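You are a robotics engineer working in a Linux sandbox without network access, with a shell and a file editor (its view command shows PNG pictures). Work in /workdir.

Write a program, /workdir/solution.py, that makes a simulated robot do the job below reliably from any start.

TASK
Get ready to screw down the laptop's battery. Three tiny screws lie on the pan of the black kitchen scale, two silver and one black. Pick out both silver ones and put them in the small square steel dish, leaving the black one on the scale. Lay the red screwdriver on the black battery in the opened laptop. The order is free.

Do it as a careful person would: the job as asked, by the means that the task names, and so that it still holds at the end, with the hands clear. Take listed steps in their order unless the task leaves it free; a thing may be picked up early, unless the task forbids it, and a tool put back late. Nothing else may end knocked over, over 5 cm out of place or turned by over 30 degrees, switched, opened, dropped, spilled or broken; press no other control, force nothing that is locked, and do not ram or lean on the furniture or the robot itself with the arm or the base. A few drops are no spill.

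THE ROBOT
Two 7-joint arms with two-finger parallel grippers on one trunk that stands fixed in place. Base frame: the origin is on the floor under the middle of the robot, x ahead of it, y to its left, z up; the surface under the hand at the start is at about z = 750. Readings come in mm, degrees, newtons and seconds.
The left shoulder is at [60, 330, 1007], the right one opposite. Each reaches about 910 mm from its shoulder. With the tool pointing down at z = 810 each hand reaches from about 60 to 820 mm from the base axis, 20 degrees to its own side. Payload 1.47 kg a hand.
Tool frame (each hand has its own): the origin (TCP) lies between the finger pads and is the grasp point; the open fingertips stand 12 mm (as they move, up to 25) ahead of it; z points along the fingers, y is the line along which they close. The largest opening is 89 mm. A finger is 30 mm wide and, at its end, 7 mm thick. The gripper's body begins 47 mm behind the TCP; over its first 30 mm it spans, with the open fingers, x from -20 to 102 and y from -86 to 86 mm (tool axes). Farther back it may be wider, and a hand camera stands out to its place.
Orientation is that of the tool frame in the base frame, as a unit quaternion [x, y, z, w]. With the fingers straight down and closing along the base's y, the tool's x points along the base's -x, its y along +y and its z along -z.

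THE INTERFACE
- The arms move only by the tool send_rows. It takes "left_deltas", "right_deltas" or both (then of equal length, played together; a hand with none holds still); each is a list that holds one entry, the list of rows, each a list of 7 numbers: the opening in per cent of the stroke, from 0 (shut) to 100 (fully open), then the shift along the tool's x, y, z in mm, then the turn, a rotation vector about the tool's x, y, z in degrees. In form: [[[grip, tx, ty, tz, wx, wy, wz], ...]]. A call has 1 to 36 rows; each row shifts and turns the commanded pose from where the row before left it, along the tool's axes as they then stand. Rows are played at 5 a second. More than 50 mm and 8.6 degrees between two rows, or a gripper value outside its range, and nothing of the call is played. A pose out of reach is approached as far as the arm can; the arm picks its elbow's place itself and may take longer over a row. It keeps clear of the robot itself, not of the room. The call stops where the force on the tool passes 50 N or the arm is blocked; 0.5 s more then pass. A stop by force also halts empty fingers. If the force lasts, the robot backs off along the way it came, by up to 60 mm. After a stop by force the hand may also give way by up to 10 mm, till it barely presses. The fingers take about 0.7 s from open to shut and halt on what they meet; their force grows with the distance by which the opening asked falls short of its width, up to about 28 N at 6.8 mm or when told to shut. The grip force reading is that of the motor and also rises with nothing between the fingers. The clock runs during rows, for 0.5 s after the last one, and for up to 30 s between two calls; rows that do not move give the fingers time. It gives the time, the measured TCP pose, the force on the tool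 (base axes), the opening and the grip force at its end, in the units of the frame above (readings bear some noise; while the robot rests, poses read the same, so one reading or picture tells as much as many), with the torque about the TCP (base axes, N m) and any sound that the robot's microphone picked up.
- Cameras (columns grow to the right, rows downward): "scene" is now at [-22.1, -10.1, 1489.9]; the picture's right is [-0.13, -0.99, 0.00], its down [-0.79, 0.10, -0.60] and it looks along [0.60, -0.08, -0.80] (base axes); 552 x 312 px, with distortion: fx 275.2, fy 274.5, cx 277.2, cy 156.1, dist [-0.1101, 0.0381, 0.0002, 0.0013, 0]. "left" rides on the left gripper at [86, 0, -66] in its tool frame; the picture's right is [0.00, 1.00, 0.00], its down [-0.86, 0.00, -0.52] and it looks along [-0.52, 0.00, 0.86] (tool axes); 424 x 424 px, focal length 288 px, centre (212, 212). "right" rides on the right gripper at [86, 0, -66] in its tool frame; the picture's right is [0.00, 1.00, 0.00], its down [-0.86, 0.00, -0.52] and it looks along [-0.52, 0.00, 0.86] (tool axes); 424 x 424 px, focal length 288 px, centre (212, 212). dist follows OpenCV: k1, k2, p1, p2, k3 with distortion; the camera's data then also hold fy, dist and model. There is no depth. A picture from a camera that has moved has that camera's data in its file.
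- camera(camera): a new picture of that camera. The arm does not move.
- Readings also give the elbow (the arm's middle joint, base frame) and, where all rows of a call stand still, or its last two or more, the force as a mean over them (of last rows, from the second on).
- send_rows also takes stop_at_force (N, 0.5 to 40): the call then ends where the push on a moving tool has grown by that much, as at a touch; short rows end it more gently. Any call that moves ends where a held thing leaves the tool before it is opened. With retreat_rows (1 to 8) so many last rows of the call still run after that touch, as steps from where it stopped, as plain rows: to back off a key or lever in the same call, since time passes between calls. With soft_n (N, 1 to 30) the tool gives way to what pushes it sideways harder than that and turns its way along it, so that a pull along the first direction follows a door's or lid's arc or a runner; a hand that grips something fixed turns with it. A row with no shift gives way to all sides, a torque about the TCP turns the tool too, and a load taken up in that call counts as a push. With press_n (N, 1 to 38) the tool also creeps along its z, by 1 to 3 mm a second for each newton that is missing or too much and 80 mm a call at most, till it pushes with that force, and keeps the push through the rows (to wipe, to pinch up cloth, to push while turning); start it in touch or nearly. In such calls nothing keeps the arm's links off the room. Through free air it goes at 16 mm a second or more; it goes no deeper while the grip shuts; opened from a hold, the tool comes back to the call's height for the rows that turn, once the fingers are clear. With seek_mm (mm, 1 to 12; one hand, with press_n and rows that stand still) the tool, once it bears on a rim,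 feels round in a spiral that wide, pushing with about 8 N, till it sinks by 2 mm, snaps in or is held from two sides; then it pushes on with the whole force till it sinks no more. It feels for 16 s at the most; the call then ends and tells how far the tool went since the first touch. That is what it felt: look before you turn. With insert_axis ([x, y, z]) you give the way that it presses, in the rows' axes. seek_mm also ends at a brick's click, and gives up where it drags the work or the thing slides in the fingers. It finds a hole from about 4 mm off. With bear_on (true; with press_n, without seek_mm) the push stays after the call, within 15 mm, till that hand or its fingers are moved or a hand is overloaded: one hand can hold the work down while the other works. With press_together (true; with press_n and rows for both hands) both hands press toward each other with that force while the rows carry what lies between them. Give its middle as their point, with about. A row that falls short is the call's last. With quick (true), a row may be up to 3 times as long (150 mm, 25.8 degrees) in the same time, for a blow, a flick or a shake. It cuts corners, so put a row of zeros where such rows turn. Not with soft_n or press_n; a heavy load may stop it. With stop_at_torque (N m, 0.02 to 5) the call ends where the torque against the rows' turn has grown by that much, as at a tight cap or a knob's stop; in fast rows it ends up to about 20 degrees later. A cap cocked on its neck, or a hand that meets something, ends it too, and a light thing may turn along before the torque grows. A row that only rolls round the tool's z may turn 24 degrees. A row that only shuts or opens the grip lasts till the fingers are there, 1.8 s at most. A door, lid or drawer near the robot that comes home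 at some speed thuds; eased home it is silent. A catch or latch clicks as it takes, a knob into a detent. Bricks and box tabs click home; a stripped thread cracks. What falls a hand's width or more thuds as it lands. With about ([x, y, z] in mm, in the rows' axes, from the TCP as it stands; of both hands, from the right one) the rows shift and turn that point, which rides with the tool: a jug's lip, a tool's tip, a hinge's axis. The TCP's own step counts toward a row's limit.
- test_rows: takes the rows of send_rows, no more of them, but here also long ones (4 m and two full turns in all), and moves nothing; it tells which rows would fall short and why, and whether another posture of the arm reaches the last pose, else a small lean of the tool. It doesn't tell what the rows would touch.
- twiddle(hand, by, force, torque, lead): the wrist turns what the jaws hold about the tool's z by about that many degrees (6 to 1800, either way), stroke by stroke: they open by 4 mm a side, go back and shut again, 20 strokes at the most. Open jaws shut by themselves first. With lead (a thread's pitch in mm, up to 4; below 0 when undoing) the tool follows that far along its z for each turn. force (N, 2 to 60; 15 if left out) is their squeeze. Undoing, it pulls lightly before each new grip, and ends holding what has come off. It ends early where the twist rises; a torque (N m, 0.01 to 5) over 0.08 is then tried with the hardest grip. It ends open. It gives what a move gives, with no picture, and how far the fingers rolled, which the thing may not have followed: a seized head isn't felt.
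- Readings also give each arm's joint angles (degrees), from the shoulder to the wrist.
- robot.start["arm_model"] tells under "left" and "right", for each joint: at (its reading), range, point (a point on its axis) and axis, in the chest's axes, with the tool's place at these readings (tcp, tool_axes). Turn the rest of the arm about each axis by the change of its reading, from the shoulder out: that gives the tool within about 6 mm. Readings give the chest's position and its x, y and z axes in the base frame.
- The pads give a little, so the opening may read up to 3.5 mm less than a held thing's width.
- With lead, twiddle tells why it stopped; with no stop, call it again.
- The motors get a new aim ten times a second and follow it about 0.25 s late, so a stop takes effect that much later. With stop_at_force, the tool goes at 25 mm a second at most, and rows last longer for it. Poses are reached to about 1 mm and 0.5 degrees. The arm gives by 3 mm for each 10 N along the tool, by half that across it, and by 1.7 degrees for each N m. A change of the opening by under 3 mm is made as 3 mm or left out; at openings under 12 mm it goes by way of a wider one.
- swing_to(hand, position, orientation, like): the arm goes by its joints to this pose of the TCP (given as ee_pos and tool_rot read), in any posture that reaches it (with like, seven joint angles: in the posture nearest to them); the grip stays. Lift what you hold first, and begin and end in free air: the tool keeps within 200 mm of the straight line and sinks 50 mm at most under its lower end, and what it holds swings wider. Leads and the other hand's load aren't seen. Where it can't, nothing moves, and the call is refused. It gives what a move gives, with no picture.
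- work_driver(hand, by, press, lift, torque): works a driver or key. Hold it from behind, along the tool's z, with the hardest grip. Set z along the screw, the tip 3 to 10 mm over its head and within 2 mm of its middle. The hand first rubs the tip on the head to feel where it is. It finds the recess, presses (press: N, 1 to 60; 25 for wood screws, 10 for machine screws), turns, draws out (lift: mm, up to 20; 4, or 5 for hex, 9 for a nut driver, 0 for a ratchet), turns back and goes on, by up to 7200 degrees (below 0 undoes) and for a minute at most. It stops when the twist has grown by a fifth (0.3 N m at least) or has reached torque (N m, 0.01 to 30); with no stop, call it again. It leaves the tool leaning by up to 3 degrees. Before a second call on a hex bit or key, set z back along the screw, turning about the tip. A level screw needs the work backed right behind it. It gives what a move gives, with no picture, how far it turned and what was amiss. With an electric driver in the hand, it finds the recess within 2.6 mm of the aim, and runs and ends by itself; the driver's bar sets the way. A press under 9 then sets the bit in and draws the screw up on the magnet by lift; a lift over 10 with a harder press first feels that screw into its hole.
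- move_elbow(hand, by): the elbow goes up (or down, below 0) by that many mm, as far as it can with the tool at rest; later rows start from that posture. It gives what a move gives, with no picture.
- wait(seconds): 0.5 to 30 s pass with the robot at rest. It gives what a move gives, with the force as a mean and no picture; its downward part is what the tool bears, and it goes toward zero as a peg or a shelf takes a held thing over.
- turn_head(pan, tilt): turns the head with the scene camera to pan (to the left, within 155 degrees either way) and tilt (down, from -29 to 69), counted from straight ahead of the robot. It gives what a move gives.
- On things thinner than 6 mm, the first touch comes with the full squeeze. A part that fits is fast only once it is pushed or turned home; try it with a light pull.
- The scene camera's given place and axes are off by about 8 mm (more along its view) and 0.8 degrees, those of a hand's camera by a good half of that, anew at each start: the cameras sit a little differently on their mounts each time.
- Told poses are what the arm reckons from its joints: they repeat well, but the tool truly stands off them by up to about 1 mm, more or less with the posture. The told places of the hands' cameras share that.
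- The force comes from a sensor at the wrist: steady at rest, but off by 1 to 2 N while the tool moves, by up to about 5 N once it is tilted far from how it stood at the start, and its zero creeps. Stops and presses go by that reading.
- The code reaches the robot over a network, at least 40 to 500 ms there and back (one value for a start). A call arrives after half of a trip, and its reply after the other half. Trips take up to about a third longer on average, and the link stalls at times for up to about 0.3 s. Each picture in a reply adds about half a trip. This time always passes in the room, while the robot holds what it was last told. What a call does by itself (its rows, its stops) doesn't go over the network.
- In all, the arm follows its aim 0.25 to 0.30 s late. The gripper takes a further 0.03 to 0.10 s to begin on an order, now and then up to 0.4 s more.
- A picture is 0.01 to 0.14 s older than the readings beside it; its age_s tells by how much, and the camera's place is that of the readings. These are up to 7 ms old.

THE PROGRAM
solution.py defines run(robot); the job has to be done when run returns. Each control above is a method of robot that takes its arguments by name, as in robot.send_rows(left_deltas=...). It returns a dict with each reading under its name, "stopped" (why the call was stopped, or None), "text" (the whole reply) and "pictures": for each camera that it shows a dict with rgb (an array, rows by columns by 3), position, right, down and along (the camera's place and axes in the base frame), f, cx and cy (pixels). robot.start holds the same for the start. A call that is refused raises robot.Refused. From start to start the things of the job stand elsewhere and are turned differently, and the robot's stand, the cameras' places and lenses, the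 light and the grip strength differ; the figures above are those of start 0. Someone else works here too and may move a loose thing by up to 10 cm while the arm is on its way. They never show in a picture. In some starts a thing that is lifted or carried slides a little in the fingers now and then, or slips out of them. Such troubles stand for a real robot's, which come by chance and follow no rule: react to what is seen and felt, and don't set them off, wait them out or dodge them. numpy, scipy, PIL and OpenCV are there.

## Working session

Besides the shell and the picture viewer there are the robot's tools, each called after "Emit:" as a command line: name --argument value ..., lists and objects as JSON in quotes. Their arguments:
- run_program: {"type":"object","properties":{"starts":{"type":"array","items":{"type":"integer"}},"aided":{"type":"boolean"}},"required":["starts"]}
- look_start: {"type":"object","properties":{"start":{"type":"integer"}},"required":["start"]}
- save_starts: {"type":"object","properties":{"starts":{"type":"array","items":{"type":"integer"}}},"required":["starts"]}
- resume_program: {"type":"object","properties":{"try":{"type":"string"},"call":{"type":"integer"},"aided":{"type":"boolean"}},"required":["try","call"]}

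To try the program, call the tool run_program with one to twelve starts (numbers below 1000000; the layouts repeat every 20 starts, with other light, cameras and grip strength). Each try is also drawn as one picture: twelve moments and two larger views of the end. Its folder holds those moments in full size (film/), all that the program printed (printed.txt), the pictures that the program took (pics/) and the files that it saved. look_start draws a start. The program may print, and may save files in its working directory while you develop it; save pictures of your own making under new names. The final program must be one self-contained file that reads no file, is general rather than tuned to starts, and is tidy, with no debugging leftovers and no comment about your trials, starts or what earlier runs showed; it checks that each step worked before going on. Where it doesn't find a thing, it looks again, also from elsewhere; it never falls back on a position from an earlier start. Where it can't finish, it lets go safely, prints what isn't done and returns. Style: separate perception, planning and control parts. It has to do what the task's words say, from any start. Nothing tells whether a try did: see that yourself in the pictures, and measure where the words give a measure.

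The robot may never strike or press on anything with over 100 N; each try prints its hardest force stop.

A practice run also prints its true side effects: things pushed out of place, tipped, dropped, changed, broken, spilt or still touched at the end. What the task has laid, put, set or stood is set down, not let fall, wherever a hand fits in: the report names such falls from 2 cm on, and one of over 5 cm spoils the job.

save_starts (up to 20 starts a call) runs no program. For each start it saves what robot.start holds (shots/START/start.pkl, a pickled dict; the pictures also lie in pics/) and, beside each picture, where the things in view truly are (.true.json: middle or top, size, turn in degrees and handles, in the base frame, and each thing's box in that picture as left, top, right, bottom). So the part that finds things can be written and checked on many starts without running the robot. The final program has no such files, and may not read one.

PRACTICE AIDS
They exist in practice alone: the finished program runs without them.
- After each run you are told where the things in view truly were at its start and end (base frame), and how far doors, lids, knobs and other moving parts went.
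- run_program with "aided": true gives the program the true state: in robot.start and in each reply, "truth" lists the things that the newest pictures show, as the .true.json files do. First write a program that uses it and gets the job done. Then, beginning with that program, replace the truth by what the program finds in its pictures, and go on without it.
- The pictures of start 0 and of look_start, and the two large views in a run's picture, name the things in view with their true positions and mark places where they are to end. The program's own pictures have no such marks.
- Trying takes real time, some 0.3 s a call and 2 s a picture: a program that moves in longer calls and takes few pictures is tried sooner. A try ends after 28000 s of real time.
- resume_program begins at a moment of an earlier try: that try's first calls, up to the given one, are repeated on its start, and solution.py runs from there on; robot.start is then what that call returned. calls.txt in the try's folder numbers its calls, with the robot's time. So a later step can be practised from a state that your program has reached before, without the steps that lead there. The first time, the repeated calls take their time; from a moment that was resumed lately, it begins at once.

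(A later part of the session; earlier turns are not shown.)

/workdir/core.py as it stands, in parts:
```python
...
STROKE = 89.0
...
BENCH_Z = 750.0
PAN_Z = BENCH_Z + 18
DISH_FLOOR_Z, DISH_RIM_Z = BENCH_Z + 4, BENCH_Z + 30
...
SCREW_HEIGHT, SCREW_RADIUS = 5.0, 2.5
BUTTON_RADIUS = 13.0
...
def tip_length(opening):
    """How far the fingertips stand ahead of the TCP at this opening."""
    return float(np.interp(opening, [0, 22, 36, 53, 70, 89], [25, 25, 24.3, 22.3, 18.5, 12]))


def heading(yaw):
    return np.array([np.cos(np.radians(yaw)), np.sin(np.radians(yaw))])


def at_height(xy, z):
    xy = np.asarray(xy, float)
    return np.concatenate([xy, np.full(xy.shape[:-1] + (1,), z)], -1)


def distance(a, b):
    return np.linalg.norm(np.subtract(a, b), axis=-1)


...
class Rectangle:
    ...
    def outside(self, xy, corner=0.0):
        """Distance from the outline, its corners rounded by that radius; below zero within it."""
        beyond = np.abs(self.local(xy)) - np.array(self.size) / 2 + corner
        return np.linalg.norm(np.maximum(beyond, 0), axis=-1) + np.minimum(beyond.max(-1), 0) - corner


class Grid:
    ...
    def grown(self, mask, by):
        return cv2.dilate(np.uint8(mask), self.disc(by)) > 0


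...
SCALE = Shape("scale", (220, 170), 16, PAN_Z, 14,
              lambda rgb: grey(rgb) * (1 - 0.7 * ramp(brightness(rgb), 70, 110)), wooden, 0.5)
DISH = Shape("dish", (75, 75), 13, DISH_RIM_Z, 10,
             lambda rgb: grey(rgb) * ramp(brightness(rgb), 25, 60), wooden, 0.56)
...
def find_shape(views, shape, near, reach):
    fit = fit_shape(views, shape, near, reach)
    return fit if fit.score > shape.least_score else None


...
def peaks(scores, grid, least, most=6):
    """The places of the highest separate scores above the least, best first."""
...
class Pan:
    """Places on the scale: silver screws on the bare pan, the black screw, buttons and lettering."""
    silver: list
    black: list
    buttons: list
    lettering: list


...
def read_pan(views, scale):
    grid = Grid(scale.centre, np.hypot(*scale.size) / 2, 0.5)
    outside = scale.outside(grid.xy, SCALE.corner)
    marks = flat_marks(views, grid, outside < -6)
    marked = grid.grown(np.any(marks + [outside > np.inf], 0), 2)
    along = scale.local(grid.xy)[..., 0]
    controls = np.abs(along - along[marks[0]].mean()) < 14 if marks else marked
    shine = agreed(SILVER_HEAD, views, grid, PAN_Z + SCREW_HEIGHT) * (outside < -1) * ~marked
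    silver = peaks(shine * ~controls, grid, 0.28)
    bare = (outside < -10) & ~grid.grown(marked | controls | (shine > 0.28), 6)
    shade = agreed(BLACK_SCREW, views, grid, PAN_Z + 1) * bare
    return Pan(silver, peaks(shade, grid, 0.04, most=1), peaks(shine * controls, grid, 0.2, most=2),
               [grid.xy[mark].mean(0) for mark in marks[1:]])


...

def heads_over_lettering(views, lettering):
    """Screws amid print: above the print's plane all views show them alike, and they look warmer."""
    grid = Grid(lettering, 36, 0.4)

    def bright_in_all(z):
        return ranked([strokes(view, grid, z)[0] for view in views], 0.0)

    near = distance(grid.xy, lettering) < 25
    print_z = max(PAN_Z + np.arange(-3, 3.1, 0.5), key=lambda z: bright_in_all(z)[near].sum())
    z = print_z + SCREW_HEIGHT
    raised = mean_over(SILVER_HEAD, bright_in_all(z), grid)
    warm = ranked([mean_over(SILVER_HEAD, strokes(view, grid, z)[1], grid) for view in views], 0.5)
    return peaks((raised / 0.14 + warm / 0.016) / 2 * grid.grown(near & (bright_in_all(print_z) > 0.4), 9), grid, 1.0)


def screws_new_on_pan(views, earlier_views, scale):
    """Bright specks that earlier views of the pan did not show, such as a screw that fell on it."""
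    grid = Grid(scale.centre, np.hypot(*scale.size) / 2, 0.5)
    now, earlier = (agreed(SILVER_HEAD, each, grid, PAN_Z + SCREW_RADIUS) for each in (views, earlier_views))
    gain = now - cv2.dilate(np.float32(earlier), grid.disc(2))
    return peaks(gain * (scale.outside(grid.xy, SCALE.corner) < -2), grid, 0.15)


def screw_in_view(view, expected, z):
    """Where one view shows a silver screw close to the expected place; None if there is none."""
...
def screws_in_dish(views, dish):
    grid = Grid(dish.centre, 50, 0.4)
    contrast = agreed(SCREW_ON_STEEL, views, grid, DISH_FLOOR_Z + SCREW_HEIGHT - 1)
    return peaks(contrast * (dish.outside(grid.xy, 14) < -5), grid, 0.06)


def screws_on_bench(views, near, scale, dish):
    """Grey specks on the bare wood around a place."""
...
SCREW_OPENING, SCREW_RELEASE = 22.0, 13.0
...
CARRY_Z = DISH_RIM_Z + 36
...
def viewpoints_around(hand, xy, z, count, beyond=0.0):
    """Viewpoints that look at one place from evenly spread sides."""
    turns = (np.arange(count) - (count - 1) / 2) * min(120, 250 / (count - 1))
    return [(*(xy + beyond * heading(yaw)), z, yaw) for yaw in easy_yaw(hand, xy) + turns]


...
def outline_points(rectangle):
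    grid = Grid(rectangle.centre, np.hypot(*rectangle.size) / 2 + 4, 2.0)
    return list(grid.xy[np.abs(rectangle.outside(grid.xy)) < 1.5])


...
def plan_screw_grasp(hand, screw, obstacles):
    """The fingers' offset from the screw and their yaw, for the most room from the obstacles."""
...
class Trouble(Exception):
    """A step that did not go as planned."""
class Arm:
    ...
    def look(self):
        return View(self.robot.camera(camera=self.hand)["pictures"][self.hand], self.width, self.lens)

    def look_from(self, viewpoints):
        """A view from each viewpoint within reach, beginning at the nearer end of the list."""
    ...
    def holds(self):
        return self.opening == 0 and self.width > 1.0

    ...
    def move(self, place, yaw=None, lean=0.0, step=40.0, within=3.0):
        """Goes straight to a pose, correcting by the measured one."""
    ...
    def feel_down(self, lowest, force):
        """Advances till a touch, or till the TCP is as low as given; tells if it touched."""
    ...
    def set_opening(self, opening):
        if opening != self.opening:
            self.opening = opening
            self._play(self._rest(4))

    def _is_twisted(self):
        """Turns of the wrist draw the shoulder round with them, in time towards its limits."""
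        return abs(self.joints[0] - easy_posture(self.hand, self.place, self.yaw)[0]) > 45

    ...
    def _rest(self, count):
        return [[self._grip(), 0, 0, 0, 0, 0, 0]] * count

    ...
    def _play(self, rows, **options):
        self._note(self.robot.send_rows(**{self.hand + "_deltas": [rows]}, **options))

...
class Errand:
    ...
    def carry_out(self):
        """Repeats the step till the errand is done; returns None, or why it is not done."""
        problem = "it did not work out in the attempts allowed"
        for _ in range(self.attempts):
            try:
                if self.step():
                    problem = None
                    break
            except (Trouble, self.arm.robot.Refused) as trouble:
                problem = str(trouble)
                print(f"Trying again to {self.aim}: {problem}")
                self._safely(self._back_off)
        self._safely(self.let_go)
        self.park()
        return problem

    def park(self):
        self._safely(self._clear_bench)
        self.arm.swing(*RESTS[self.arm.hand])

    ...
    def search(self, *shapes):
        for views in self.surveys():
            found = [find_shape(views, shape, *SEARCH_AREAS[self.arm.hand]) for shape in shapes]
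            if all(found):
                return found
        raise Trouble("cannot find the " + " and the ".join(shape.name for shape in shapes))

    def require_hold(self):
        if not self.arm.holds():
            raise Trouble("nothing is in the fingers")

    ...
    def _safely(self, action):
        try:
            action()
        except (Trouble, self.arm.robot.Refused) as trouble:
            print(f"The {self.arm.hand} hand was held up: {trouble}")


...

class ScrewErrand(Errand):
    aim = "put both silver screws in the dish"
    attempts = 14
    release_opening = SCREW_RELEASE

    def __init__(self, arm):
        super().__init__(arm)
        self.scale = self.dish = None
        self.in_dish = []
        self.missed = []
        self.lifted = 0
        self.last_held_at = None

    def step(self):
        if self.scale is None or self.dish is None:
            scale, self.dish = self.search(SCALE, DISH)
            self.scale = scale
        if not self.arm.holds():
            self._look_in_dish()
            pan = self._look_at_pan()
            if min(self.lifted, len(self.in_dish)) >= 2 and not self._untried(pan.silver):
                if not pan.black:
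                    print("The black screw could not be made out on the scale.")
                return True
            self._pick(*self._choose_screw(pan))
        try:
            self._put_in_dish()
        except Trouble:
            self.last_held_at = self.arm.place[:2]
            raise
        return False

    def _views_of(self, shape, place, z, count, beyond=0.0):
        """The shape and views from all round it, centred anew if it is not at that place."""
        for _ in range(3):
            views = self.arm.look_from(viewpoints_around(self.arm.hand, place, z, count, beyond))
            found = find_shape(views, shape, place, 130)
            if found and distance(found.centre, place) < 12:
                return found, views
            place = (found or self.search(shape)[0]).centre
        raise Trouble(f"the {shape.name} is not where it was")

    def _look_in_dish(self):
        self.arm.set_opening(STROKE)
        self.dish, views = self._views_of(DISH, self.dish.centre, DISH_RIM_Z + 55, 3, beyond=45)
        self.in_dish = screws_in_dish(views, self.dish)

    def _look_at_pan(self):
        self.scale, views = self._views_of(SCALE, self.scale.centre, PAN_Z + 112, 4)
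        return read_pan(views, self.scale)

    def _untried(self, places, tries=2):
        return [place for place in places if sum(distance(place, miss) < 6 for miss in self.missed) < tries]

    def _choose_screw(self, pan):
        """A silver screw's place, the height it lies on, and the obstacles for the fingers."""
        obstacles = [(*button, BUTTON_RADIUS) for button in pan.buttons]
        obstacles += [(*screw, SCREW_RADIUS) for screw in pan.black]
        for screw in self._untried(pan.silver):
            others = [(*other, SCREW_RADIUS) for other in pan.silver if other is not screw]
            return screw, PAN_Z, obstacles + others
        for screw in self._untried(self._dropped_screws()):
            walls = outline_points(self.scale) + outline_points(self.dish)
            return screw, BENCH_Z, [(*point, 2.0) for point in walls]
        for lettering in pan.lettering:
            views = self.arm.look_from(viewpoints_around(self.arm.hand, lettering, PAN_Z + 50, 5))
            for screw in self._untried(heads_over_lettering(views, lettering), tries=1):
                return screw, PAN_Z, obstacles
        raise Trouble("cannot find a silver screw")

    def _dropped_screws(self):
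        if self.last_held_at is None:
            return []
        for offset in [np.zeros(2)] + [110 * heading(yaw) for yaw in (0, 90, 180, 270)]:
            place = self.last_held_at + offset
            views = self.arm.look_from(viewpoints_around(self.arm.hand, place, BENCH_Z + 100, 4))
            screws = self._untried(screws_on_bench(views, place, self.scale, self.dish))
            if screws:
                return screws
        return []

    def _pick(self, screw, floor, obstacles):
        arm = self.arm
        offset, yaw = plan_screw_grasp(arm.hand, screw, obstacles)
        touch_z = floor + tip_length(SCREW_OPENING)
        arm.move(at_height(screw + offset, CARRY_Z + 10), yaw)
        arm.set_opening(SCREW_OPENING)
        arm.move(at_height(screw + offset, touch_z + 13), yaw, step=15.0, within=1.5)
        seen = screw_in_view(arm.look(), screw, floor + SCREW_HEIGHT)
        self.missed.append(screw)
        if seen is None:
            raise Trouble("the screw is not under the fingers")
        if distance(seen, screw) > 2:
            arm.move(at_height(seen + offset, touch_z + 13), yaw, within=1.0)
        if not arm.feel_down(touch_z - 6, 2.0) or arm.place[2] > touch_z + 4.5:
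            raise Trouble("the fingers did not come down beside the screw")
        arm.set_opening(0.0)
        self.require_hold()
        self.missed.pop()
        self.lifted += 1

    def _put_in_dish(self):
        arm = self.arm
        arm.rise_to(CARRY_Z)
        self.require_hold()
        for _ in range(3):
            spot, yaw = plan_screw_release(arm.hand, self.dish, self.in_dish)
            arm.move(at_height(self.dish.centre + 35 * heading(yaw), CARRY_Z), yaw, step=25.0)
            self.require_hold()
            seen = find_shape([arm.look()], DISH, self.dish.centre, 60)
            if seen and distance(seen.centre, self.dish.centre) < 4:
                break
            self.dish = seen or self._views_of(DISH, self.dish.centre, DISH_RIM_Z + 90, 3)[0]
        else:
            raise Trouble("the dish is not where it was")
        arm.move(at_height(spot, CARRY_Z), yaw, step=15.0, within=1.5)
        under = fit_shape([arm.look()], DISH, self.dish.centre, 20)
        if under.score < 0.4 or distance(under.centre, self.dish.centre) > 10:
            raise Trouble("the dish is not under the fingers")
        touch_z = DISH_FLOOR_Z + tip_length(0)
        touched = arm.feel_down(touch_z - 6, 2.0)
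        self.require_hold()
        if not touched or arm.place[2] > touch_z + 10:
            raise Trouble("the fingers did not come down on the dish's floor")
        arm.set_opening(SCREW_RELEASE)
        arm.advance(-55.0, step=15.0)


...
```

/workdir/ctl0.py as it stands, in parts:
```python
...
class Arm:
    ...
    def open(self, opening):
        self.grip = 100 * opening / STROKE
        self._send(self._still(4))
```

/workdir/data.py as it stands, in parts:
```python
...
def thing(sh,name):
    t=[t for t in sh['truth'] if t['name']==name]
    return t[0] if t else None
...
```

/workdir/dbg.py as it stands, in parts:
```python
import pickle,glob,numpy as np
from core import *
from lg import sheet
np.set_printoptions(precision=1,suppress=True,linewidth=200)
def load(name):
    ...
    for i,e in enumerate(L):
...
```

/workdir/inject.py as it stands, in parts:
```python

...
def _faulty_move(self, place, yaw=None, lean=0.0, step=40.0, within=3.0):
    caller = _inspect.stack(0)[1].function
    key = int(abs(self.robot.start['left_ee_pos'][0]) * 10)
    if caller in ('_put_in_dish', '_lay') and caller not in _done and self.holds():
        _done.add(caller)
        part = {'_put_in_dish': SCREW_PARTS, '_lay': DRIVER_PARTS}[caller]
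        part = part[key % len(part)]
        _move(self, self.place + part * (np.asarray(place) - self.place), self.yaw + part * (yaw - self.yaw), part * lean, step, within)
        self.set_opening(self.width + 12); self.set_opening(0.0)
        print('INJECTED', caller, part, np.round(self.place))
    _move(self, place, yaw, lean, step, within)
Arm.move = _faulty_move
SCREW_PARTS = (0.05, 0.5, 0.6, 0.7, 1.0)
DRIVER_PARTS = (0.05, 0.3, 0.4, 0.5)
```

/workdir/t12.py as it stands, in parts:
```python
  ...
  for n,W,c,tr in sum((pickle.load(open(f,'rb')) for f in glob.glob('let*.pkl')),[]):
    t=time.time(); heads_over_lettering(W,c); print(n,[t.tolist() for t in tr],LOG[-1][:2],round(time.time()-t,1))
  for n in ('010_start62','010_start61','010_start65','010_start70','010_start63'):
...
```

```bash
cd /workdir && python - <<'E'
s=open('core.py').read()
def rep(a,b):
    global s
    assert s.count(a)==1,(s.count(a),a)
    s=s.replace(a,b)
rep("def heads_over_lettering(views, lettering):","def heads_over_lettering(views, lettering, scale):")
rep("    return peaks((raised / 0.14 + warm / 0.016) / 2 * grid.grown(near & (bright_in_all(print_z) > 0.4), 9), grid, 1.0)\n",
    "    return peaks((raised / 0.28 + warm / 0.032) * (scale.outside(grid.xy) < -6), grid, 1.0)\n")
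rep('''    """Places on the scale: silver screws on the bare pan, the black screw, buttons and lettering."""
''','''    """Places on the scale: silver screws on the bare pan, the black screw, buttons and lettering."""
    views: list
''')
rep('''    return Pan(silver, peaks(shade''','''    return Pan(views, silver, peaks(shade''')
rep('''    def _is_twisted(self):''','''    def shut_pressing(self, force):
        """Shuts the fingers while they bear on the surface, so that they do not ride up on a low thing."""
        self._play(self._rest(4), press_n=force)
        self.opening = 0.0
        self._play(self._rest(6), press_n=force)

    def _is_twisted(self):''')
rep('''        problem = "it did not work out in the attempts allowed"
        for _ in range(self.attempts):
            try:
                if self.step():
                    problem = None
                    break
            except (Trouble, self.arm.robot.Refused) as trouble:
                problem = str(trouble)
                print(f"Trying again to {self.aim}: {problem}")
                self._safely(self._back_off)
        self._safely(self.let_go)
        self.park()
        return problem
''','''        done, troubles = False, []
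        for _ in range(self.attempts):
            try:
                done = self.step()
                troubles.clear()
            except (Trouble, self.arm.robot.Refused) as trouble:
                troubles.append(str(trouble))
                print(f"Trouble in trying to {self.aim}: {trouble}")
                self._safely(self._back_off)
            if done or troubles[-4:] == troubles[-1:] * 4 != []:
                break
        self._safely(self.let_go)
        self.park()
        return None if done else (troubles or ["it did not work out in the attempts allowed"])[-1]
''')
a=s.index("class ScrewErrand"); b=s.index("    def _put_in_dish(self):")
s=s[:a]+'''class ScrewErrand(Errand):
    aim = "put both silver screws in the dish"
    attempts = 16
    release_opening = SCREW_RELEASE

    def __init__(self, arm):
        super().__init__(arm)
        self.scale = self.dish = self.first_pan = None
        self.in_dish = []
        self.missed = []
        self.lifted = 0
        self.lost_at = None

    def step(self):
        if self.scale is None:
            self.scale, self.dish = self.search(SCALE, DISH)
        if not self.arm.holds():
            self._look_in_dish()
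            pan = self._look_at_pan()
            if min(self.lifted, len(self.in_dish)) >= 2 and not self._untried(pan.silver):
                if not pan.black:
                    print("The black screw could not be made out on the scale.")
                return True
            self._pick(*self._choose_screw(pan))
        try:
            self._put_in_dish()
        except Trouble:
            if not self.arm.holds():
                self.lost_at = self.arm.place[:2]
            raise
        return False

    def _views_around(self, place, z, count, beyond=0.0):
        return self.arm.look_from(viewpoints_around(self.arm.hand, place, z, count, beyond))

    def _views_of(self, shape, place, z, count, beyond=0.0):
        """The shape and views from all round it, centred anew if it is not at that place."""
        for _ in range(3):
            views = self._views_around(place, z, count, beyond)
            found = find_shape(views, shape, place, 130)
            if found and distance(found.centre, place) < 12:
                return found, views
            place = (found or self.search(shape)[0]).centre
        raise Trouble(f"the {shape.name} is not where it was")

    def _look_in_dish(self):
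        self.arm.set_opening(STROKE)
        self.dish, views = self._views_of(DISH, self.dish.centre, DISH_RIM_Z + 55, 3, beyond=45)
        self.in_dish = screws_in_dish(views, self.dish)

    def _look_at_pan(self):
        before = self.scale.centre
        self.scale, views = self._views_of(SCALE, before, PAN_Z + 112, 4)
        pan = read_pan(views, self.scale)
        if self.first_pan is None or distance(self.scale.centre, before) > 4:
            self.first_pan = pan
        return pan

    def _untried(self, places, tries=3):
        return [place for place in places if sum(distance(place, miss) < 6 for miss in self.missed) < tries]

    def _choose_screw(self, pan):
        """A silver screw's place, the height it lies on, and the obstacles for the fingers."""
        for screws in self._screws_on_pan(pan):
            for screw in self._untried(screws):
                others = [other for other in screws + pan.black if other is not screw]
                buttons = [(*button, BUTTON_RADIUS) for button in self.first_pan.buttons]
                return screw, PAN_Z, buttons + [(*other, SCREW_RADIUS) for other in others]
        for screws in self._screws_on_bench():
            for screw in self._untried(screws):
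                walls = outline_points(self.scale) + outline_points(self.dish)
                return screw, BENCH_Z, [(*point, 2.0) for point in walls]
        raise Trouble("cannot find a silver screw")

    def _screws_on_pan(self, pan):
        """Yields the silver screws in plain sight, then those that take a closer look."""
        yield pan.silver
        if self.missed or self.lost_at is not None:
            yield screws_new_on_pan(pan.views, self.first_pan.views, self.scale)
        for lettering in pan.lettering:
            yield heads_over_lettering(self._views_around(lettering, PAN_Z + 50, 5), lettering, self.scale)

    def _screws_on_bench(self):
        """Yields the screws found on each patch of the bench around the place where one was lost."""
        centres = self.missed[-1:] if self.lost_at is None else [self.lost_at]
        for centre, offset in itertools.product(centres, [0] + [110 * heading(yaw) for yaw in (90, 0, 180, 270)]):
            views = self._views_around(centre + offset, BENCH_Z + 100, 4)
            yield screws_on_bench(views, centre + offset, self.scale, self.dish)

    def _pick(self, screw, floor, obstacles):
        arm = self.arm
        may_have_toppled = bool(self.missed) or self.lost_at is not None
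        offset, yaw = plan_screw_grasp(arm.hand, screw, obstacles)
        touch_z = floor + tip_length(SCREW_OPENING)
        arm.move(at_height(screw + offset, CARRY_Z + 10), yaw)
        arm.set_opening(SCREW_OPENING)
        arm.move(at_height(screw + offset, touch_z + 13), yaw, step=15.0, within=1.5)
        seen = screw_in_view(arm.look(), screw, floor + SCREW_HEIGHT)
        self.missed.append(screw)
        if seen is None:
            raise Trouble("the screw is not under the fingers")
        if distance(seen, screw) > 2:
            arm.move(at_height(seen + offset, touch_z + 13), yaw, within=1.0)
        if not arm.feel_down(touch_z - 6, 2.0) or arm.place[2] > touch_z + 4.5:
            raise Trouble("the fingers did not come down beside the screw")
        if may_have_toppled:
            arm.shut_pressing(8.0)
        else:
            arm.set_opening(0.0)
        self.require_hold()
        self.missed.pop()
        self.lifted += 1

'''+s[b:]
open('core.py','w').write(s)
s=open('inject.py').read()
s=s.replace("np.round(self.place))\n","np.round(self.place))\n        raise Trouble('injected')\n")
s=s.replace("SCREW_PARTS = (0.05, 0.5, 0.6, 0.7, 1.0)","SCREW_PARTS = (0.02, 0.15, 0.3, 0.45, 0.6, 0.75, 0.9)").replace("key = int(abs(self.robot.start['left_ee_pos'][0]) * 10)","key = int(self.robot.start['pictures']['left']['rgb'].sum())")
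open('inject.py','w').write(s)
E
sed -i 's/heads_over_lettering(W,c)/heads_over_lettering(W,c,Rectangle(c-(90,0),0,(220,170)))/' t12.py; python t12.py | head -22 | cut -c1-110; cat core.py wrap.py inject.py > solution.py
```

```text
007_start25 [[515.0, -51.0]] [([517, -50], 2.54), ([520, -56], 0.09)] 0.7
008_start41 [[568.0, 27.0], [577.0, -19.0]] [([567, 26], 2.86), ([576, -19], 2.82)] 0.8
008_start41 [[568.0, 27.0], [577.0, -19.0]] [([576, -19], 2.42), ([568, -7], 0.23)] 0.8
008_start46 [[573.0, 63.0]] [([573, 63], 2.95), ([571, 51], 0.1)] 0.8
008_start48 [] [([520, 14], 0.38), ([521, 2], 0.3)] 0.8
008_start51 [[563.0, 38.0]] [([563, 39], 1.92), ([571, 50], 0.12)] 0.8
009_start61 [[577.0, -19.0]] [([577, -19], 1.93), ([568, 13], 0.15)] 0.7
009_start65 [[515.0, -51.0]] [([515, -52], 2.78), ([521, -35], 0.14)] 0.7
009_start66 [[573.0, 63.0]] [([573, 63], 2.69), ([571, 70], 0.05)] 0.8
010_start61 [[568.0, 27.0], [577.0, -19.0]] [([568, 27], 3.16), ([577, -19], 2.52)] 0.8
010_start61 [[577.0, -19.0]] [([577, -19], 2.27), ([568, 16], 0.28)] 0.8
010_start62 [] [([621, 2], 0.14), ([619, 18], 0.12)] 0.8
010_start62 [] [([620, 18], 0.15), ([620, 2], 0.14)] 0.9
010_start63 [] [([520, 63], 0.14), ([519, 49], 0.13)] 0.7
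010_start63 [] [([518, 42], 0.15), ([519, 50], 0.13)] 0.7
010_start65 [[515.0, -51.0]] [([515, -52], 2.44), ([521, -37], 0.12)] 0.7
010_start67 [] [([521, 15], 0.21), ([520, 1], 0.1)] 0.7
010_start67 [] [([520, 15], 0.18), ([519, 1], 0.15)] 0.8
010_start68 [] [([522, 15], 0.1), ([521, 2], 0.03)] 0.8
010_start68 [] [([520, 17], 0.07), ([520, 1], 0.02)] 0.8
010_start69 [] [([620, 59], 0.3), ([620, 52], 0.2)] 0.7
010_start69 [] [([620, 63], 0.26), ([621, 56], 0.24)] 0.6
```

Emit:
run_program --starts '[72,73,74,75,76,77,78,79]'

```text
start 72: the program ran to its end; ended at 345 s after 262 calls; force stops 0; side effects: none; picture: runs/013_start72/film.png
truly, at the start (base frame, mm): steel screw dish middle [532.0, -187.0, 765.0], turned 26.0 degrees; battery screw middle [402.0, 36.0, 771.0], turned -150.0 degrees; red precision screwdriver middle [625.0, 174.0, 762.0], turned -94.0 degrees; fitted laptop battery middle [705.0, 69.0, 764.0], turned -94.0 degrees; red screwdriver's swivel cap middle [620.0, 99.0, 762.0], turned to -0.0 degrees (shut 0.0, open 360.0); kitchen scale middle [430.0, 0.0, 759.0], turned -90.0 degrees; kitchen scale tare button middle [344.0, -55.0, 769.0], slid to -0.0 (shut 0.0, open 2.0); compartment screw box middle [701.0, 351.0, 767.0], turned -76.0 degrees; large hinge plate middle [676.0, 403.0, 754.0], turned -73.0 degrees; screw box lid middle [665.0, 495.0, 855.0], turned to 125.6 degrees (shut 0.0, open 185.0); port board middle [672.0, 420.0, 755.0], turned 25.0 degrees; top tower drawer middle [853.0, 322.0, 970.0], slid to 0.0 (shut 0.0, open 105.0); laptop screen middle [758.0, 79.0, 754.0], turned to -0.0 degrees (shut 0.0, open 130.0); fourth tower drawer middle [853.0, 322.0, 918.0], slid to 0.0 (shut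 0.0, open 105.0); opened laptop middle [758.0, 79.0, 762.0], turned -94.0 degrees; middle tower drawer middle [853.0, 322.0, 869.0], slid to 0.0 (shut 0.0, open 105.0)
truly, at the end (base frame, mm): steel screw dish middle [532.0, -187.0, 765.0], turned 26.0 degrees; red precision screwdriver middle [701.0, 84.0, 777.0], turned -94.0 degrees; fitted laptop battery middle [705.0, 69.0, 764.0], turned -94.0 degrees; screw box lid middle [665.0, 495.0, 855.0], turned to 125.6 degrees (shut 0.0, open 185.0); kitchen scale tare button middle [344.0, -55.0, 769.0], slid to -0.0 (shut 0.0, open 2.0); laptop bottom cover middle [659.0, -407.0, 752.0], turned -95.0 degrees; compartment screw box middle [701.0, 351.0, 767.0], turned -76.0 degrees; kitchen scale middle [430.0, 0.0, 759.0], turned -90.0 degrees
truly, parts that move: red screwdriver's swivel cap turns from 0 (shut) to 360 (open) degrees: -0 at the start, -0 to 0.2 on the way, 0.1 at the end; kitchen scale tare button slides from 0 (shut) to 2 (open) mm: -0 at the start, -0 to -0 on the way, -0 at the end; screw box lid turns from 0 (shut) to 185 (open) degrees: 125.6 at the start, 125.6 to 125.6 on the way, 125.6 at the end; top tower drawer slides from 0 (shut) to 105 (open) mm: 0 at the start, 0 to 0 on the way, 0 at the end; laptop screen turns from 0 (shut) to 130 (open) degrees: -0 at the start, -0 to -0 on the way, -0 at the end; fourth tower drawer slides from 0 (shut) to 105 (open) mm: 0 at the start, 0 to 0 on the way, 0 at the end; middle tower drawer slides from 0 (shut) to 105 (open) mm: 0 at the start, 0 to 0 on the way, 0 at the end; right laptop fan turns from 0 (shut) to 360 (open) degrees: 0 at the start, 0 to 0 on the way, -0 at the end
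INJECTED _lay 0.4 [654. 121. 813.]
Trouble in trying to lay the red screwdriver on the battery: injected
INJECTED _put_in_dish 0.45 [ 435. -118.  816.]
Trouble in trying to put both silver screws in the dish: injected
Done: lay the red screwdriver on the battery
Done: put both silver screws in the dish

start 73: the program ran to its end; ended at 824 s after 573 calls; force stops 0; side effects: none; picture: runs/013_start73/film.png
truly, at the start (base frame, mm): steel screw dish middle [439.0, -353.0, 765.0], turned 79.0 degrees; red precision screwdriver middle [675.0, 174.0, 762.0], turned -94.0 degrees; fitted laptop battery middle [755.0, 69.0, 764.0], turned -94.0 degrees; kitchen scale middle [480.0, 0.0, 759.0], turned -90.0 degrees; kitchen scale tare button middle [394.0, -55.0, 769.0], slid to -0.0 (shut 0.0, open 2.0); red screwdriver's swivel cap middle [670.0, 99.0, 762.0], turned to -0.0 degrees (shut 0.0, open 360.0)
truly, at the end (base frame, mm): steel screw dish middle [439.0, -353.0, 765.0], turned 79.0 degrees; red precision screwdriver middle [749.0, 84.0, 777.0], turned -96.0 degrees; fitted laptop battery middle [755.0, 69.0, 764.0], turned -94.0 degrees; kitchen scale tare button middle [394.0, -55.0, 769.0], slid to -0.0 (shut 0.0, open 2.0); screw box lid middle [715.0, 495.0, 855.0], turned to 125.6 degrees (shut 0.0, open 185.0); laptop bottom cover middle [709.0, -407.0, 752.0], turned -95.0 degrees; kitchen scale middle [480.0, 0.0, 759.0], turned -90.0 degrees
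truly, parts that move: kitchen scale tare button slides from 0 (shut) to 2 (open) mm: -0 at the start, -0 to -0 on the way, -0 at the end; red screwdriver's swivel cap turns from 0 (shut) to 360 (open) degrees: -0 at the start, -3.2 to -0 on the way, -3.2 at the end; laptop screen turns from 0 (shut) to 130 (open) degrees: -0 at the start, -0 to -0 on the way, -0 at the end; right laptop fan turns from 0 (shut) to 360 (open) degrees: 0 at the start, 0 to 0 on the way, -0 at the end; left laptop fan turns from 0 (shut) to 360 (open) degrees: 0 at the start, 0 to 0 on the way, -0 at the end; orange screwdriver's swivel cap turns from 0 (shut) to 360 (open) degrees: 0 at the start, 0 to 0 on the way, 0 at the end; fourth tower drawer slides from 0 (shut) to 105 (open) mm: 0 at the start, 0 to 0 on the way, 0 at the end; screw box lid turns from 0 (shut) to 185 (open) degrees: 125.6 at the start, 125.6 to 125.6 on the way, 125.6 at the end
INJECTED _lay 0.5 [708. 112. 814.]
Trouble in trying to lay the red screwdriver on the battery: injected
INJECTED _put_in_dish 0.9 [ 417. -312.  815.]
Trouble in trying to put both silver screws in the dish: injected
Trouble in trying to put both silver screws in the dish: cannot find a silver screw
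Trouble in trying to put both silver screws in the dish: cannot find a silver screw
Trouble in trying to put both silver screws in the dish: cannot find a silver screw
Trouble in trying to put both silver screws in the dish: cannot find a silver screw
Done: lay the red screwdriver on the battery
Not done: put both silver screws in the dish (cannot find a silver screw)

start 74: the program ran to its end; ended at 424 s after 339 calls; force stops 0; side effects: odd screw was pushed out of place; picture: runs/013_start74/film.png
truly, at the start (base frame, mm): steel screw dish middle [371.0, -157.0, 765.0], turned 171.0 degrees; red precision screwdriver middle [675.0, 174.0, 762.0], turned -94.0 degrees; fitted laptop battery middle [755.0, 69.0, 764.0], turned -94.0 degrees; kitchen scale tare button middle [394.0, -55.0, 769.0], slid to -0.0 (shut 0.0, open 2.0); kitchen scale middle [480.0, 0.0, 759.0], turned -90.0 degrees; red screwdriver's swivel cap middle [670.0, 99.0, 762.0], turned to -0.0 degrees (shut 0.0, open 360.0)
truly, at the end (base frame, mm): steel screw dish middle [371.0, -157.0, 765.0], turned 171.0 degrees; red precision screwdriver middle [751.0, 87.0, 777.0], turned -94.0 degrees; fitted laptop battery middle [755.0, 69.0, 764.0], turned -94.0 degrees; screw box lid middle [715.0, 495.0, 855.0], turned to 125.6 degrees (shut 0.0, open 185.0); kitchen scale middle [498.0, -32.0, 759.0], turned -113.0 degrees; laptop bottom cover middle [709.0, -407.0, 752.0], turned -95.0 degrees
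truly, parts that move: kitchen scale tare button slides from 0 (shut) to 2 (open) mm: -0 at the start, -0 to -0 on the way, -0 at the end; red screwdriver's swivel cap turns from 0 (shut) to 360 (open) degrees: -0 at the start, -0 to 0.7 on the way, 0.7 at the end; laptop screen turns from 0 (shut) to 130 (open) degrees: -0 at the start, -0 to -0 on the way, -0 at the end; right laptop fan turns from 0 (shut) to 360 (open) degrees: 0 at the start, 0 to 0 on the way, -0 at the end; left laptop fan turns from 0 (shut) to 360 (open) degrees: 0 at the start, 0 to 0 on the way, -0 at the end; top tower drawer slides from 0 (shut) to 105 (open) mm: 0 at the start, 0 to 0 on the way, 0 at the end; fourth tower drawer slides from 0 (shut) to 105 (open) mm: 0 at the start, 0 to 0 on the way, 0 at the end; middle tower drawer slides from 0 (shut) to 105 (open) mm: 0 at the start, 0 to 0 on the way, 0 at the end
INJECTED _lay 0.5 [707. 114. 813.]
Trouble in trying to lay the red screwdriver on the battery: injected
INJECTED _put_in_dish 0.6 [375. -90. 815.]
Trouble in trying to put both silver screws in the dish: injected
Trouble in trying to put both silver screws in the dish: the fingers did not come down beside the screw
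The black screw could not be made out on the scale.
Done: lay the red screwdriver on the battery
Done: put both silver screws in the dish

start 75: the program ran to its end; ended at 463 s after 295 calls; force stops 0; side effects: none; picture: runs/013_start75/film.png
truly, at the start (base frame, mm): steel screw dish middle [537.0, -279.0, 765.0], turned 14.0 degrees; red precision screwdriver middle [675.0, 224.0, 762.0], turned -94.0 degrees; fitted laptop battery middle [755.0, 119.0, 764.0], turned -94.0 degrees; kitchen scale middle [480.0, 50.0, 759.0], turned -90.0 degrees; kitchen scale tare button middle [394.0, -5.0, 769.0], slid to -0.0 (shut 0.0, open 2.0); red screwdriver's swivel cap middle [670.0, 149.0, 762.0], turned to -0.0 degrees (shut 0.0, open 360.0); laptop bottom cover middle [709.0, -357.0, 752.0], turned -95.0 degrees
truly, at the end (base frame, mm): steel screw dish middle [538.0, -279.0, 765.0], turned 14.0 degrees; red precision screwdriver middle [748.0, 135.0, 777.0], turned -94.0 degrees; fitted laptop battery middle [755.0, 119.0, 764.0], turned -94.0 degrees; kitchen scale middle [480.0, 50.0, 759.0], turned -90.0 degrees; screw box lid middle [715.0, 545.0, 855.0], turned to 125.6 degrees (shut 0.0, open 185.0); laptop bottom cover middle [709.0, -357.0, 752.0], turned -95.0 degrees; kitchen scale tare button middle [394.0, -5.0, 769.0], slid to -0.0 (shut 0.0, open 2.0)
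truly, parts that move: kitchen scale tare button slides from 0 (shut) to 2 (open) mm: -0 at the start, -0 to -0 on the way, -0 at the end; red screwdriver's swivel cap turns from 0 (shut) to 360 (open) degrees: -0 at the start, -1.8 to -0 on the way, -1.8 at the end; laptop screen turns from 0 (shut) to 130 (open) degrees: -0 at the start, -0 to -0 on the way, -0 at the end; right laptop fan turns from 0 (shut) to 360 (open) degrees: 0 at the start, 0 to 0 on the way, -0 at the end; orange screwdriver's swivel cap turns from 0 (shut) to 360 (open) degrees: 0 at the start, 0 to 0 on the way, 0 at the end; left laptop fan turns from 0 (shut) to 360 (open) degrees: 0 at the start, 0 to 0 on the way, -0 at the end; middle tower drawer slides from 0 (shut) to 105 (open) mm: 0 at the start, 0 to 0 on the way, 0 at the end; second tower drawer slides from 0 (shut) to 105 (open) mm: 0 at the start, 0 to 0 on the way, 0 at the end
INJECTED _lay 0.3 [693. 180. 813.]
Trouble in trying to lay the red screwdriver on the battery: injected
INJECTED _put_in_dish 0.6 [ 474. -174.  817.]
Trouble in trying to put both silver screws in the dish: injected
Done: lay the red screwdriver on the battery
Done: put both silver screws in the dish

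start 76: the program ran to its end; ended at 420 s after 260 calls; force stops 0; side effects: none; picture: runs/013_start76/film.png
truly, at the start (base frame, mm): steel screw dish middle [372.0, -338.0, 765.0], turned -167.0 degrees; red precision screwdriver middle [625.0, 174.0, 762.0], turned -94.0 degrees; fitted laptop battery middle [705.0, 69.0, 764.0], turned -94.0 degrees; kitchen scale middle [430.0, 0.0, 759.0], turned -90.0 degrees; red screwdriver's swivel cap middle [620.0, 99.0, 762.0], turned to -0.0 degrees (shut 0.0, open 360.0); kitchen scale tare button middle [344.0, -55.0, 769.0], slid to -0.0 (shut 0.0, open 2.0); compartment screw box middle [701.0, 351.0, 767.0], turned -76.0 degrees; screw box lid middle [665.0, 495.0, 855.0], turned to 125.6 degrees (shut 0.0, open 185.0); laptop screen middle [758.0, 79.0, 754.0], turned to -0.0 degrees (shut 0.0, open 130.0); opened laptop middle [758.0, 79.0, 762.0], turned -94.0 degrees
truly, at the end (base frame, mm): steel screw dish middle [372.0, -338.0, 765.0], turned -167.0 degrees; red precision screwdriver middle [698.0, 85.0, 777.0], turned -94.0 degrees; fitted laptop battery middle [705.0, 69.0, 764.0], turned -94.0 degrees; screw box lid middle [665.0, 495.0, 855.0], turned to 125.6 degrees (shut 0.0, open 185.0); kitchen scale tare button middle [344.0, -55.0, 769.0], slid to -0.0 (shut 0.0, open 2.0); laptop bottom cover middle [659.0, -407.0, 752.0], turned -95.0 degrees; large hinge plate middle [676.0, 403.0, 754.0], turned -73.0 degrees; compartment screw box middle [701.0, 351.0, 767.0], turned -76.0 degrees; kitchen scale middle [430.0, 0.0, 759.0], turned -90.0 degrees
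truly, parts that move: red screwdriver's swivel cap turns from 0 (shut) to 360 (open) degrees: -0 at the start, -2.5 to -0 on the way, -2.5 at the end; kitchen scale tare button slides from 0 (shut) to 2 (open) mm: -0 at the start, -0 to -0 on the way, -0 at the end; screw box lid turns from 0 (shut) to 185 (open) degrees: 125.6 at the start, 125.6 to 125.6 on the way, 125.6 at the end; laptop screen turns from 0 (shut) to 130 (open) degrees: -0 at the start, -0 to -0 on the way, -0 at the end; right laptop fan turns from 0 (shut) to 360 (open) degrees: 0 at the start, 0 to 0 on the way, -0 at the end; left laptop fan turns from 0 (shut) to 360 (open) degrees: 0 at the start, 0 to 0 on the way, -0 at the end; top tower drawer slides from 0 (shut) to 105 (open) mm: 0 at the start, 0 to 0 on the way, 0 at the end; fourth tower drawer slides from 0 (shut) to 105 (open) mm: 0 at the start, 0 to 0 on the way, 0 at the end
INJECTED _lay 0.3 [647. 131. 813.]
Trouble in trying to lay the red screwdriver on the battery: injected
INJECTED _put_in_dish 0.6 [ 396. -208.  815.]
Trouble in trying to put both silver screws in the dish: injected
Done: lay the red screwdriver on the battery
Done: put both silver screws in the dish

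start 77: the program ran to its end; ended at 431 s after 273 calls; force stops 0; side effects: none; picture: runs/013_start77/film.png
truly, at the start (base frame, mm): steel screw dish middle [524.0, -409.0, 765.0], turned -166.0 degrees; red precision screwdriver middle [675.0, 174.0, 762.0], turned -94.0 degrees; fitted laptop battery middle [755.0, 69.0, 764.0], turned -94.0 degrees; kitchen scale tare button middle [394.0, -55.0, 769.0], slid to -0.0 (shut 0.0, open 2.0); kitchen scale middle [480.0, 0.0, 759.0], turned -90.0 degrees; red screwdriver's swivel cap middle [670.0, 99.0, 762.0], turned to -0.0 degrees (shut 0.0, open 360.0)
truly, at the end (base frame, mm): steel screw dish middle [541.0, -343.0, 765.0], turned -162.0 degrees; red precision screwdriver middle [741.0, 84.0, 777.0], turned -94.0 degrees; fitted laptop battery middle [755.0, 69.0, 764.0], turned -94.0 degrees; screw box lid middle [715.0, 495.0, 855.0], turned to 125.6 degrees (shut 0.0, open 185.0); laptop bottom cover middle [709.0, -407.0, 752.0], turned -95.0 degrees; kitchen scale middle [480.0, 0.0, 759.0], turned -90.0 degrees
truly, parts that move: kitchen scale tare button slides from 0 (shut) to 2 (open) mm: -0 at the start, -0 to -0 on the way, -0 at the end; red screwdriver's swivel cap turns from 0 (shut) to 360 (open) degrees: -0 at the start, -1.5 to -0 on the way, -1.4 at the end; laptop screen turns from 0 (shut) to 130 (open) degrees: -0 at the start, -0 to -0 on the way, -0 at the end; right laptop fan turns from 0 (shut) to 360 (open) degrees: 0 at the start, 0 to 0 on the way, -0 at the end; left laptop fan turns from 0 (shut) to 360 (open) degrees: 0 at the start, 0 to 0 on the way, -0 at the end; top tower drawer slides from 0 (shut) to 105 (open) mm: 0 at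 the start, 0 to 0 on the way, 0 at the end; fourth tower drawer slides from 0 (shut) to 105 (open) mm: 0 at the start, 0 to 0 on the way, 0 at the end; screw box lid turns from 0 (shut) to 185 (open) degrees: 125.6 at the start, 125.6 to 125.6 on the way, 125.6 at the end
INJECTED _lay 0.5 [705. 111. 813.]
Trouble in trying to lay the red screwdriver on the battery: injected
INJECTED _put_in_dish 0.75 [ 495. -256.  815.]
Trouble in trying to put both silver screws in the dish: injected
Done: lay the red screwdriver on the battery
Done: put both silver screws in the dish

start 78: the program ran to its end; ended at 313 s after 241 calls; force stops 0; side effects: none; picture: runs/013_start78/film.png
truly, at the start (base frame, mm): steel screw dish middle [553.0, -276.0, 765.0], turned -77.0 degrees; red precision screwdriver middle [725.0, 174.0, 762.0], turned -94.0 degrees; fitted laptop battery middle [805.0, 69.0, 764.0], turned -94.0 degrees; kitchen scale tare button middle [444.0, -55.0, 769.0], slid to -0.0 (shut 0.0, open 2.0); kitchen scale middle [530.0, 0.0, 759.0], turned -90.0 degrees; red screwdriver's swivel cap middle [720.0, 99.0, 762.0], turned to -0.0 degrees (shut 0.0, open 360.0)
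truly, at the end (base frame, mm): steel screw dish middle [553.0, -276.0, 765.0], turned -77.0 degrees; red precision screwdriver middle [802.0, 87.0, 777.0], turned -94.0 degrees; fitted laptop battery middle [805.0, 69.0, 764.0], turned -94.0 degrees; screw box lid middle [765.0, 495.0, 855.0], turned to 125.6 degrees (shut 0.0, open 185.0)
truly, parts that move: kitchen scale tare button slides from 0 (shut) to 2 (open) mm: -0 at the start, -0 to -0 on the way, -0 at the end; red screwdriver's swivel cap turns from 0 (shut) to 360 (open) degrees: -0 at the start, -0 to -0 on the way, -0 at the end; laptop screen turns from 0 (shut) to 130 (open) degrees: -0 at the start, -0 to -0 on the way, -0 at the end; right laptop fan turns from 0 (shut) to 360 (open) degrees: 0 at the start, 0 to 0 on the way, 0 at the end; left laptop fan turns from 0 (shut) to 360 (open) degrees: 0 at the start, 0 to 0 on the way, 0 at the end; screw box lid turns from 0 (shut) to 185 (open) degrees: 125.6 at the start, 125.6 to 125.6 on the way, 125.6 at the end; orange screwdriver's swivel cap turns from 0 (shut) to 360 (open) degrees: 0 at the start, 0 to 0 on the way, -0 at the end; middle tower drawer slides from 0 (shut) to 105 (open) mm: 0 at the start, 0 to 0 on the way, 0 at the end
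INJECTED _lay 0.05 [728. 152. 813.]
Trouble in trying to lay the red screwdriver on the battery: injected
INJECTED _put_in_dish 0.15 [559.  18. 816.]
Trouble in trying to put both silver screws in the dish: injected
Done: lay the red screwdriver on the battery
Done: put both silver screws in the dish

start 79: the program ran to its end; ended at 277 s after 202 calls; force stops 0; side effects: none; picture: runs/013_start79/film.png
truly, at the start (base frame, mm): steel screw dish middle [403.0, -202.0, 765.0], turned 135.0 degrees; red precision screwdriver middle [675.0, 174.0, 762.0], turned -94.0 degrees; fitted laptop battery middle [755.0, 69.0, 764.0], turned -94.0 degrees; kitchen scale tare button middle [394.0, -55.0, 769.0], slid to -0.0 (shut 0.0, open 2.0); kitchen scale middle [480.0, 0.0, 759.0], turned -90.0 degrees; red screwdriver's swivel cap middle [670.0, 99.0, 762.0], turned to -0.0 degrees (shut 0.0, open 360.0)
truly, at the end (base frame, mm): steel screw dish middle [482.0, -178.0, 765.0], turned 133.0 degrees; red precision screwdriver middle [749.0, 85.0, 777.0], turned -94.0 degrees; fitted laptop battery middle [755.0, 69.0, 764.0], turned -94.0 degrees; screw box lid middle [715.0, 495.0, 855.0], turned to 125.6 degrees (shut 0.0, open 185.0); laptop bottom cover middle [709.0, -407.0, 752.0], turned -95.0 degrees; kitchen scale middle [480.0, 0.0, 759.0], turned -90.0 degrees
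truly, parts that move: kitchen scale tare button slides from 0 (shut) to 2 (open) mm: -0 at the start, -0 to -0 on the way, -0 at the end; red screwdriver's swivel cap turns from 0 (shut) to 360 (open) degrees: -0 at the start, -0 to -0 on the way, 0 at the end; laptop screen turns from 0 (shut) to 130 (open) degrees: -0 at the start, -0 to -0 on the way, -0 at the end; right laptop fan turns from 0 (shut) to 360 (open) degrees: 0 at the start, 0 to 0 on the way, 0 at the end; left laptop fan turns from 0 (shut) to 360 (open) degrees: 0 at the start, 0 to 0 on the way, 0 at the end; top tower drawer slides from 0 (shut) to 105 (open) mm: 0 at the start, 0 to 0 on the way, 0 at the end; fourth tower drawer slides from 0 (shut) to 105 (open) mm: 0 at the start, 0 to 0 on the way, 0 at the end; middle tower drawer slides from 0 (shut) to 105 (open) mm: 0 at the start, 0 to 0 on the way, 0 at the end
INJECTED _lay 0.3 [694. 131. 812.]
Trouble in trying to lay the red screwdriver on the battery: injected
INJECTED _put_in_dish 0.9 [ 458. -186.  815.]
Trouble in trying to put both silver screws in the dish: injected
Done: lay the red screwdriver on the battery
Done: put both silver screws in the dish
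```

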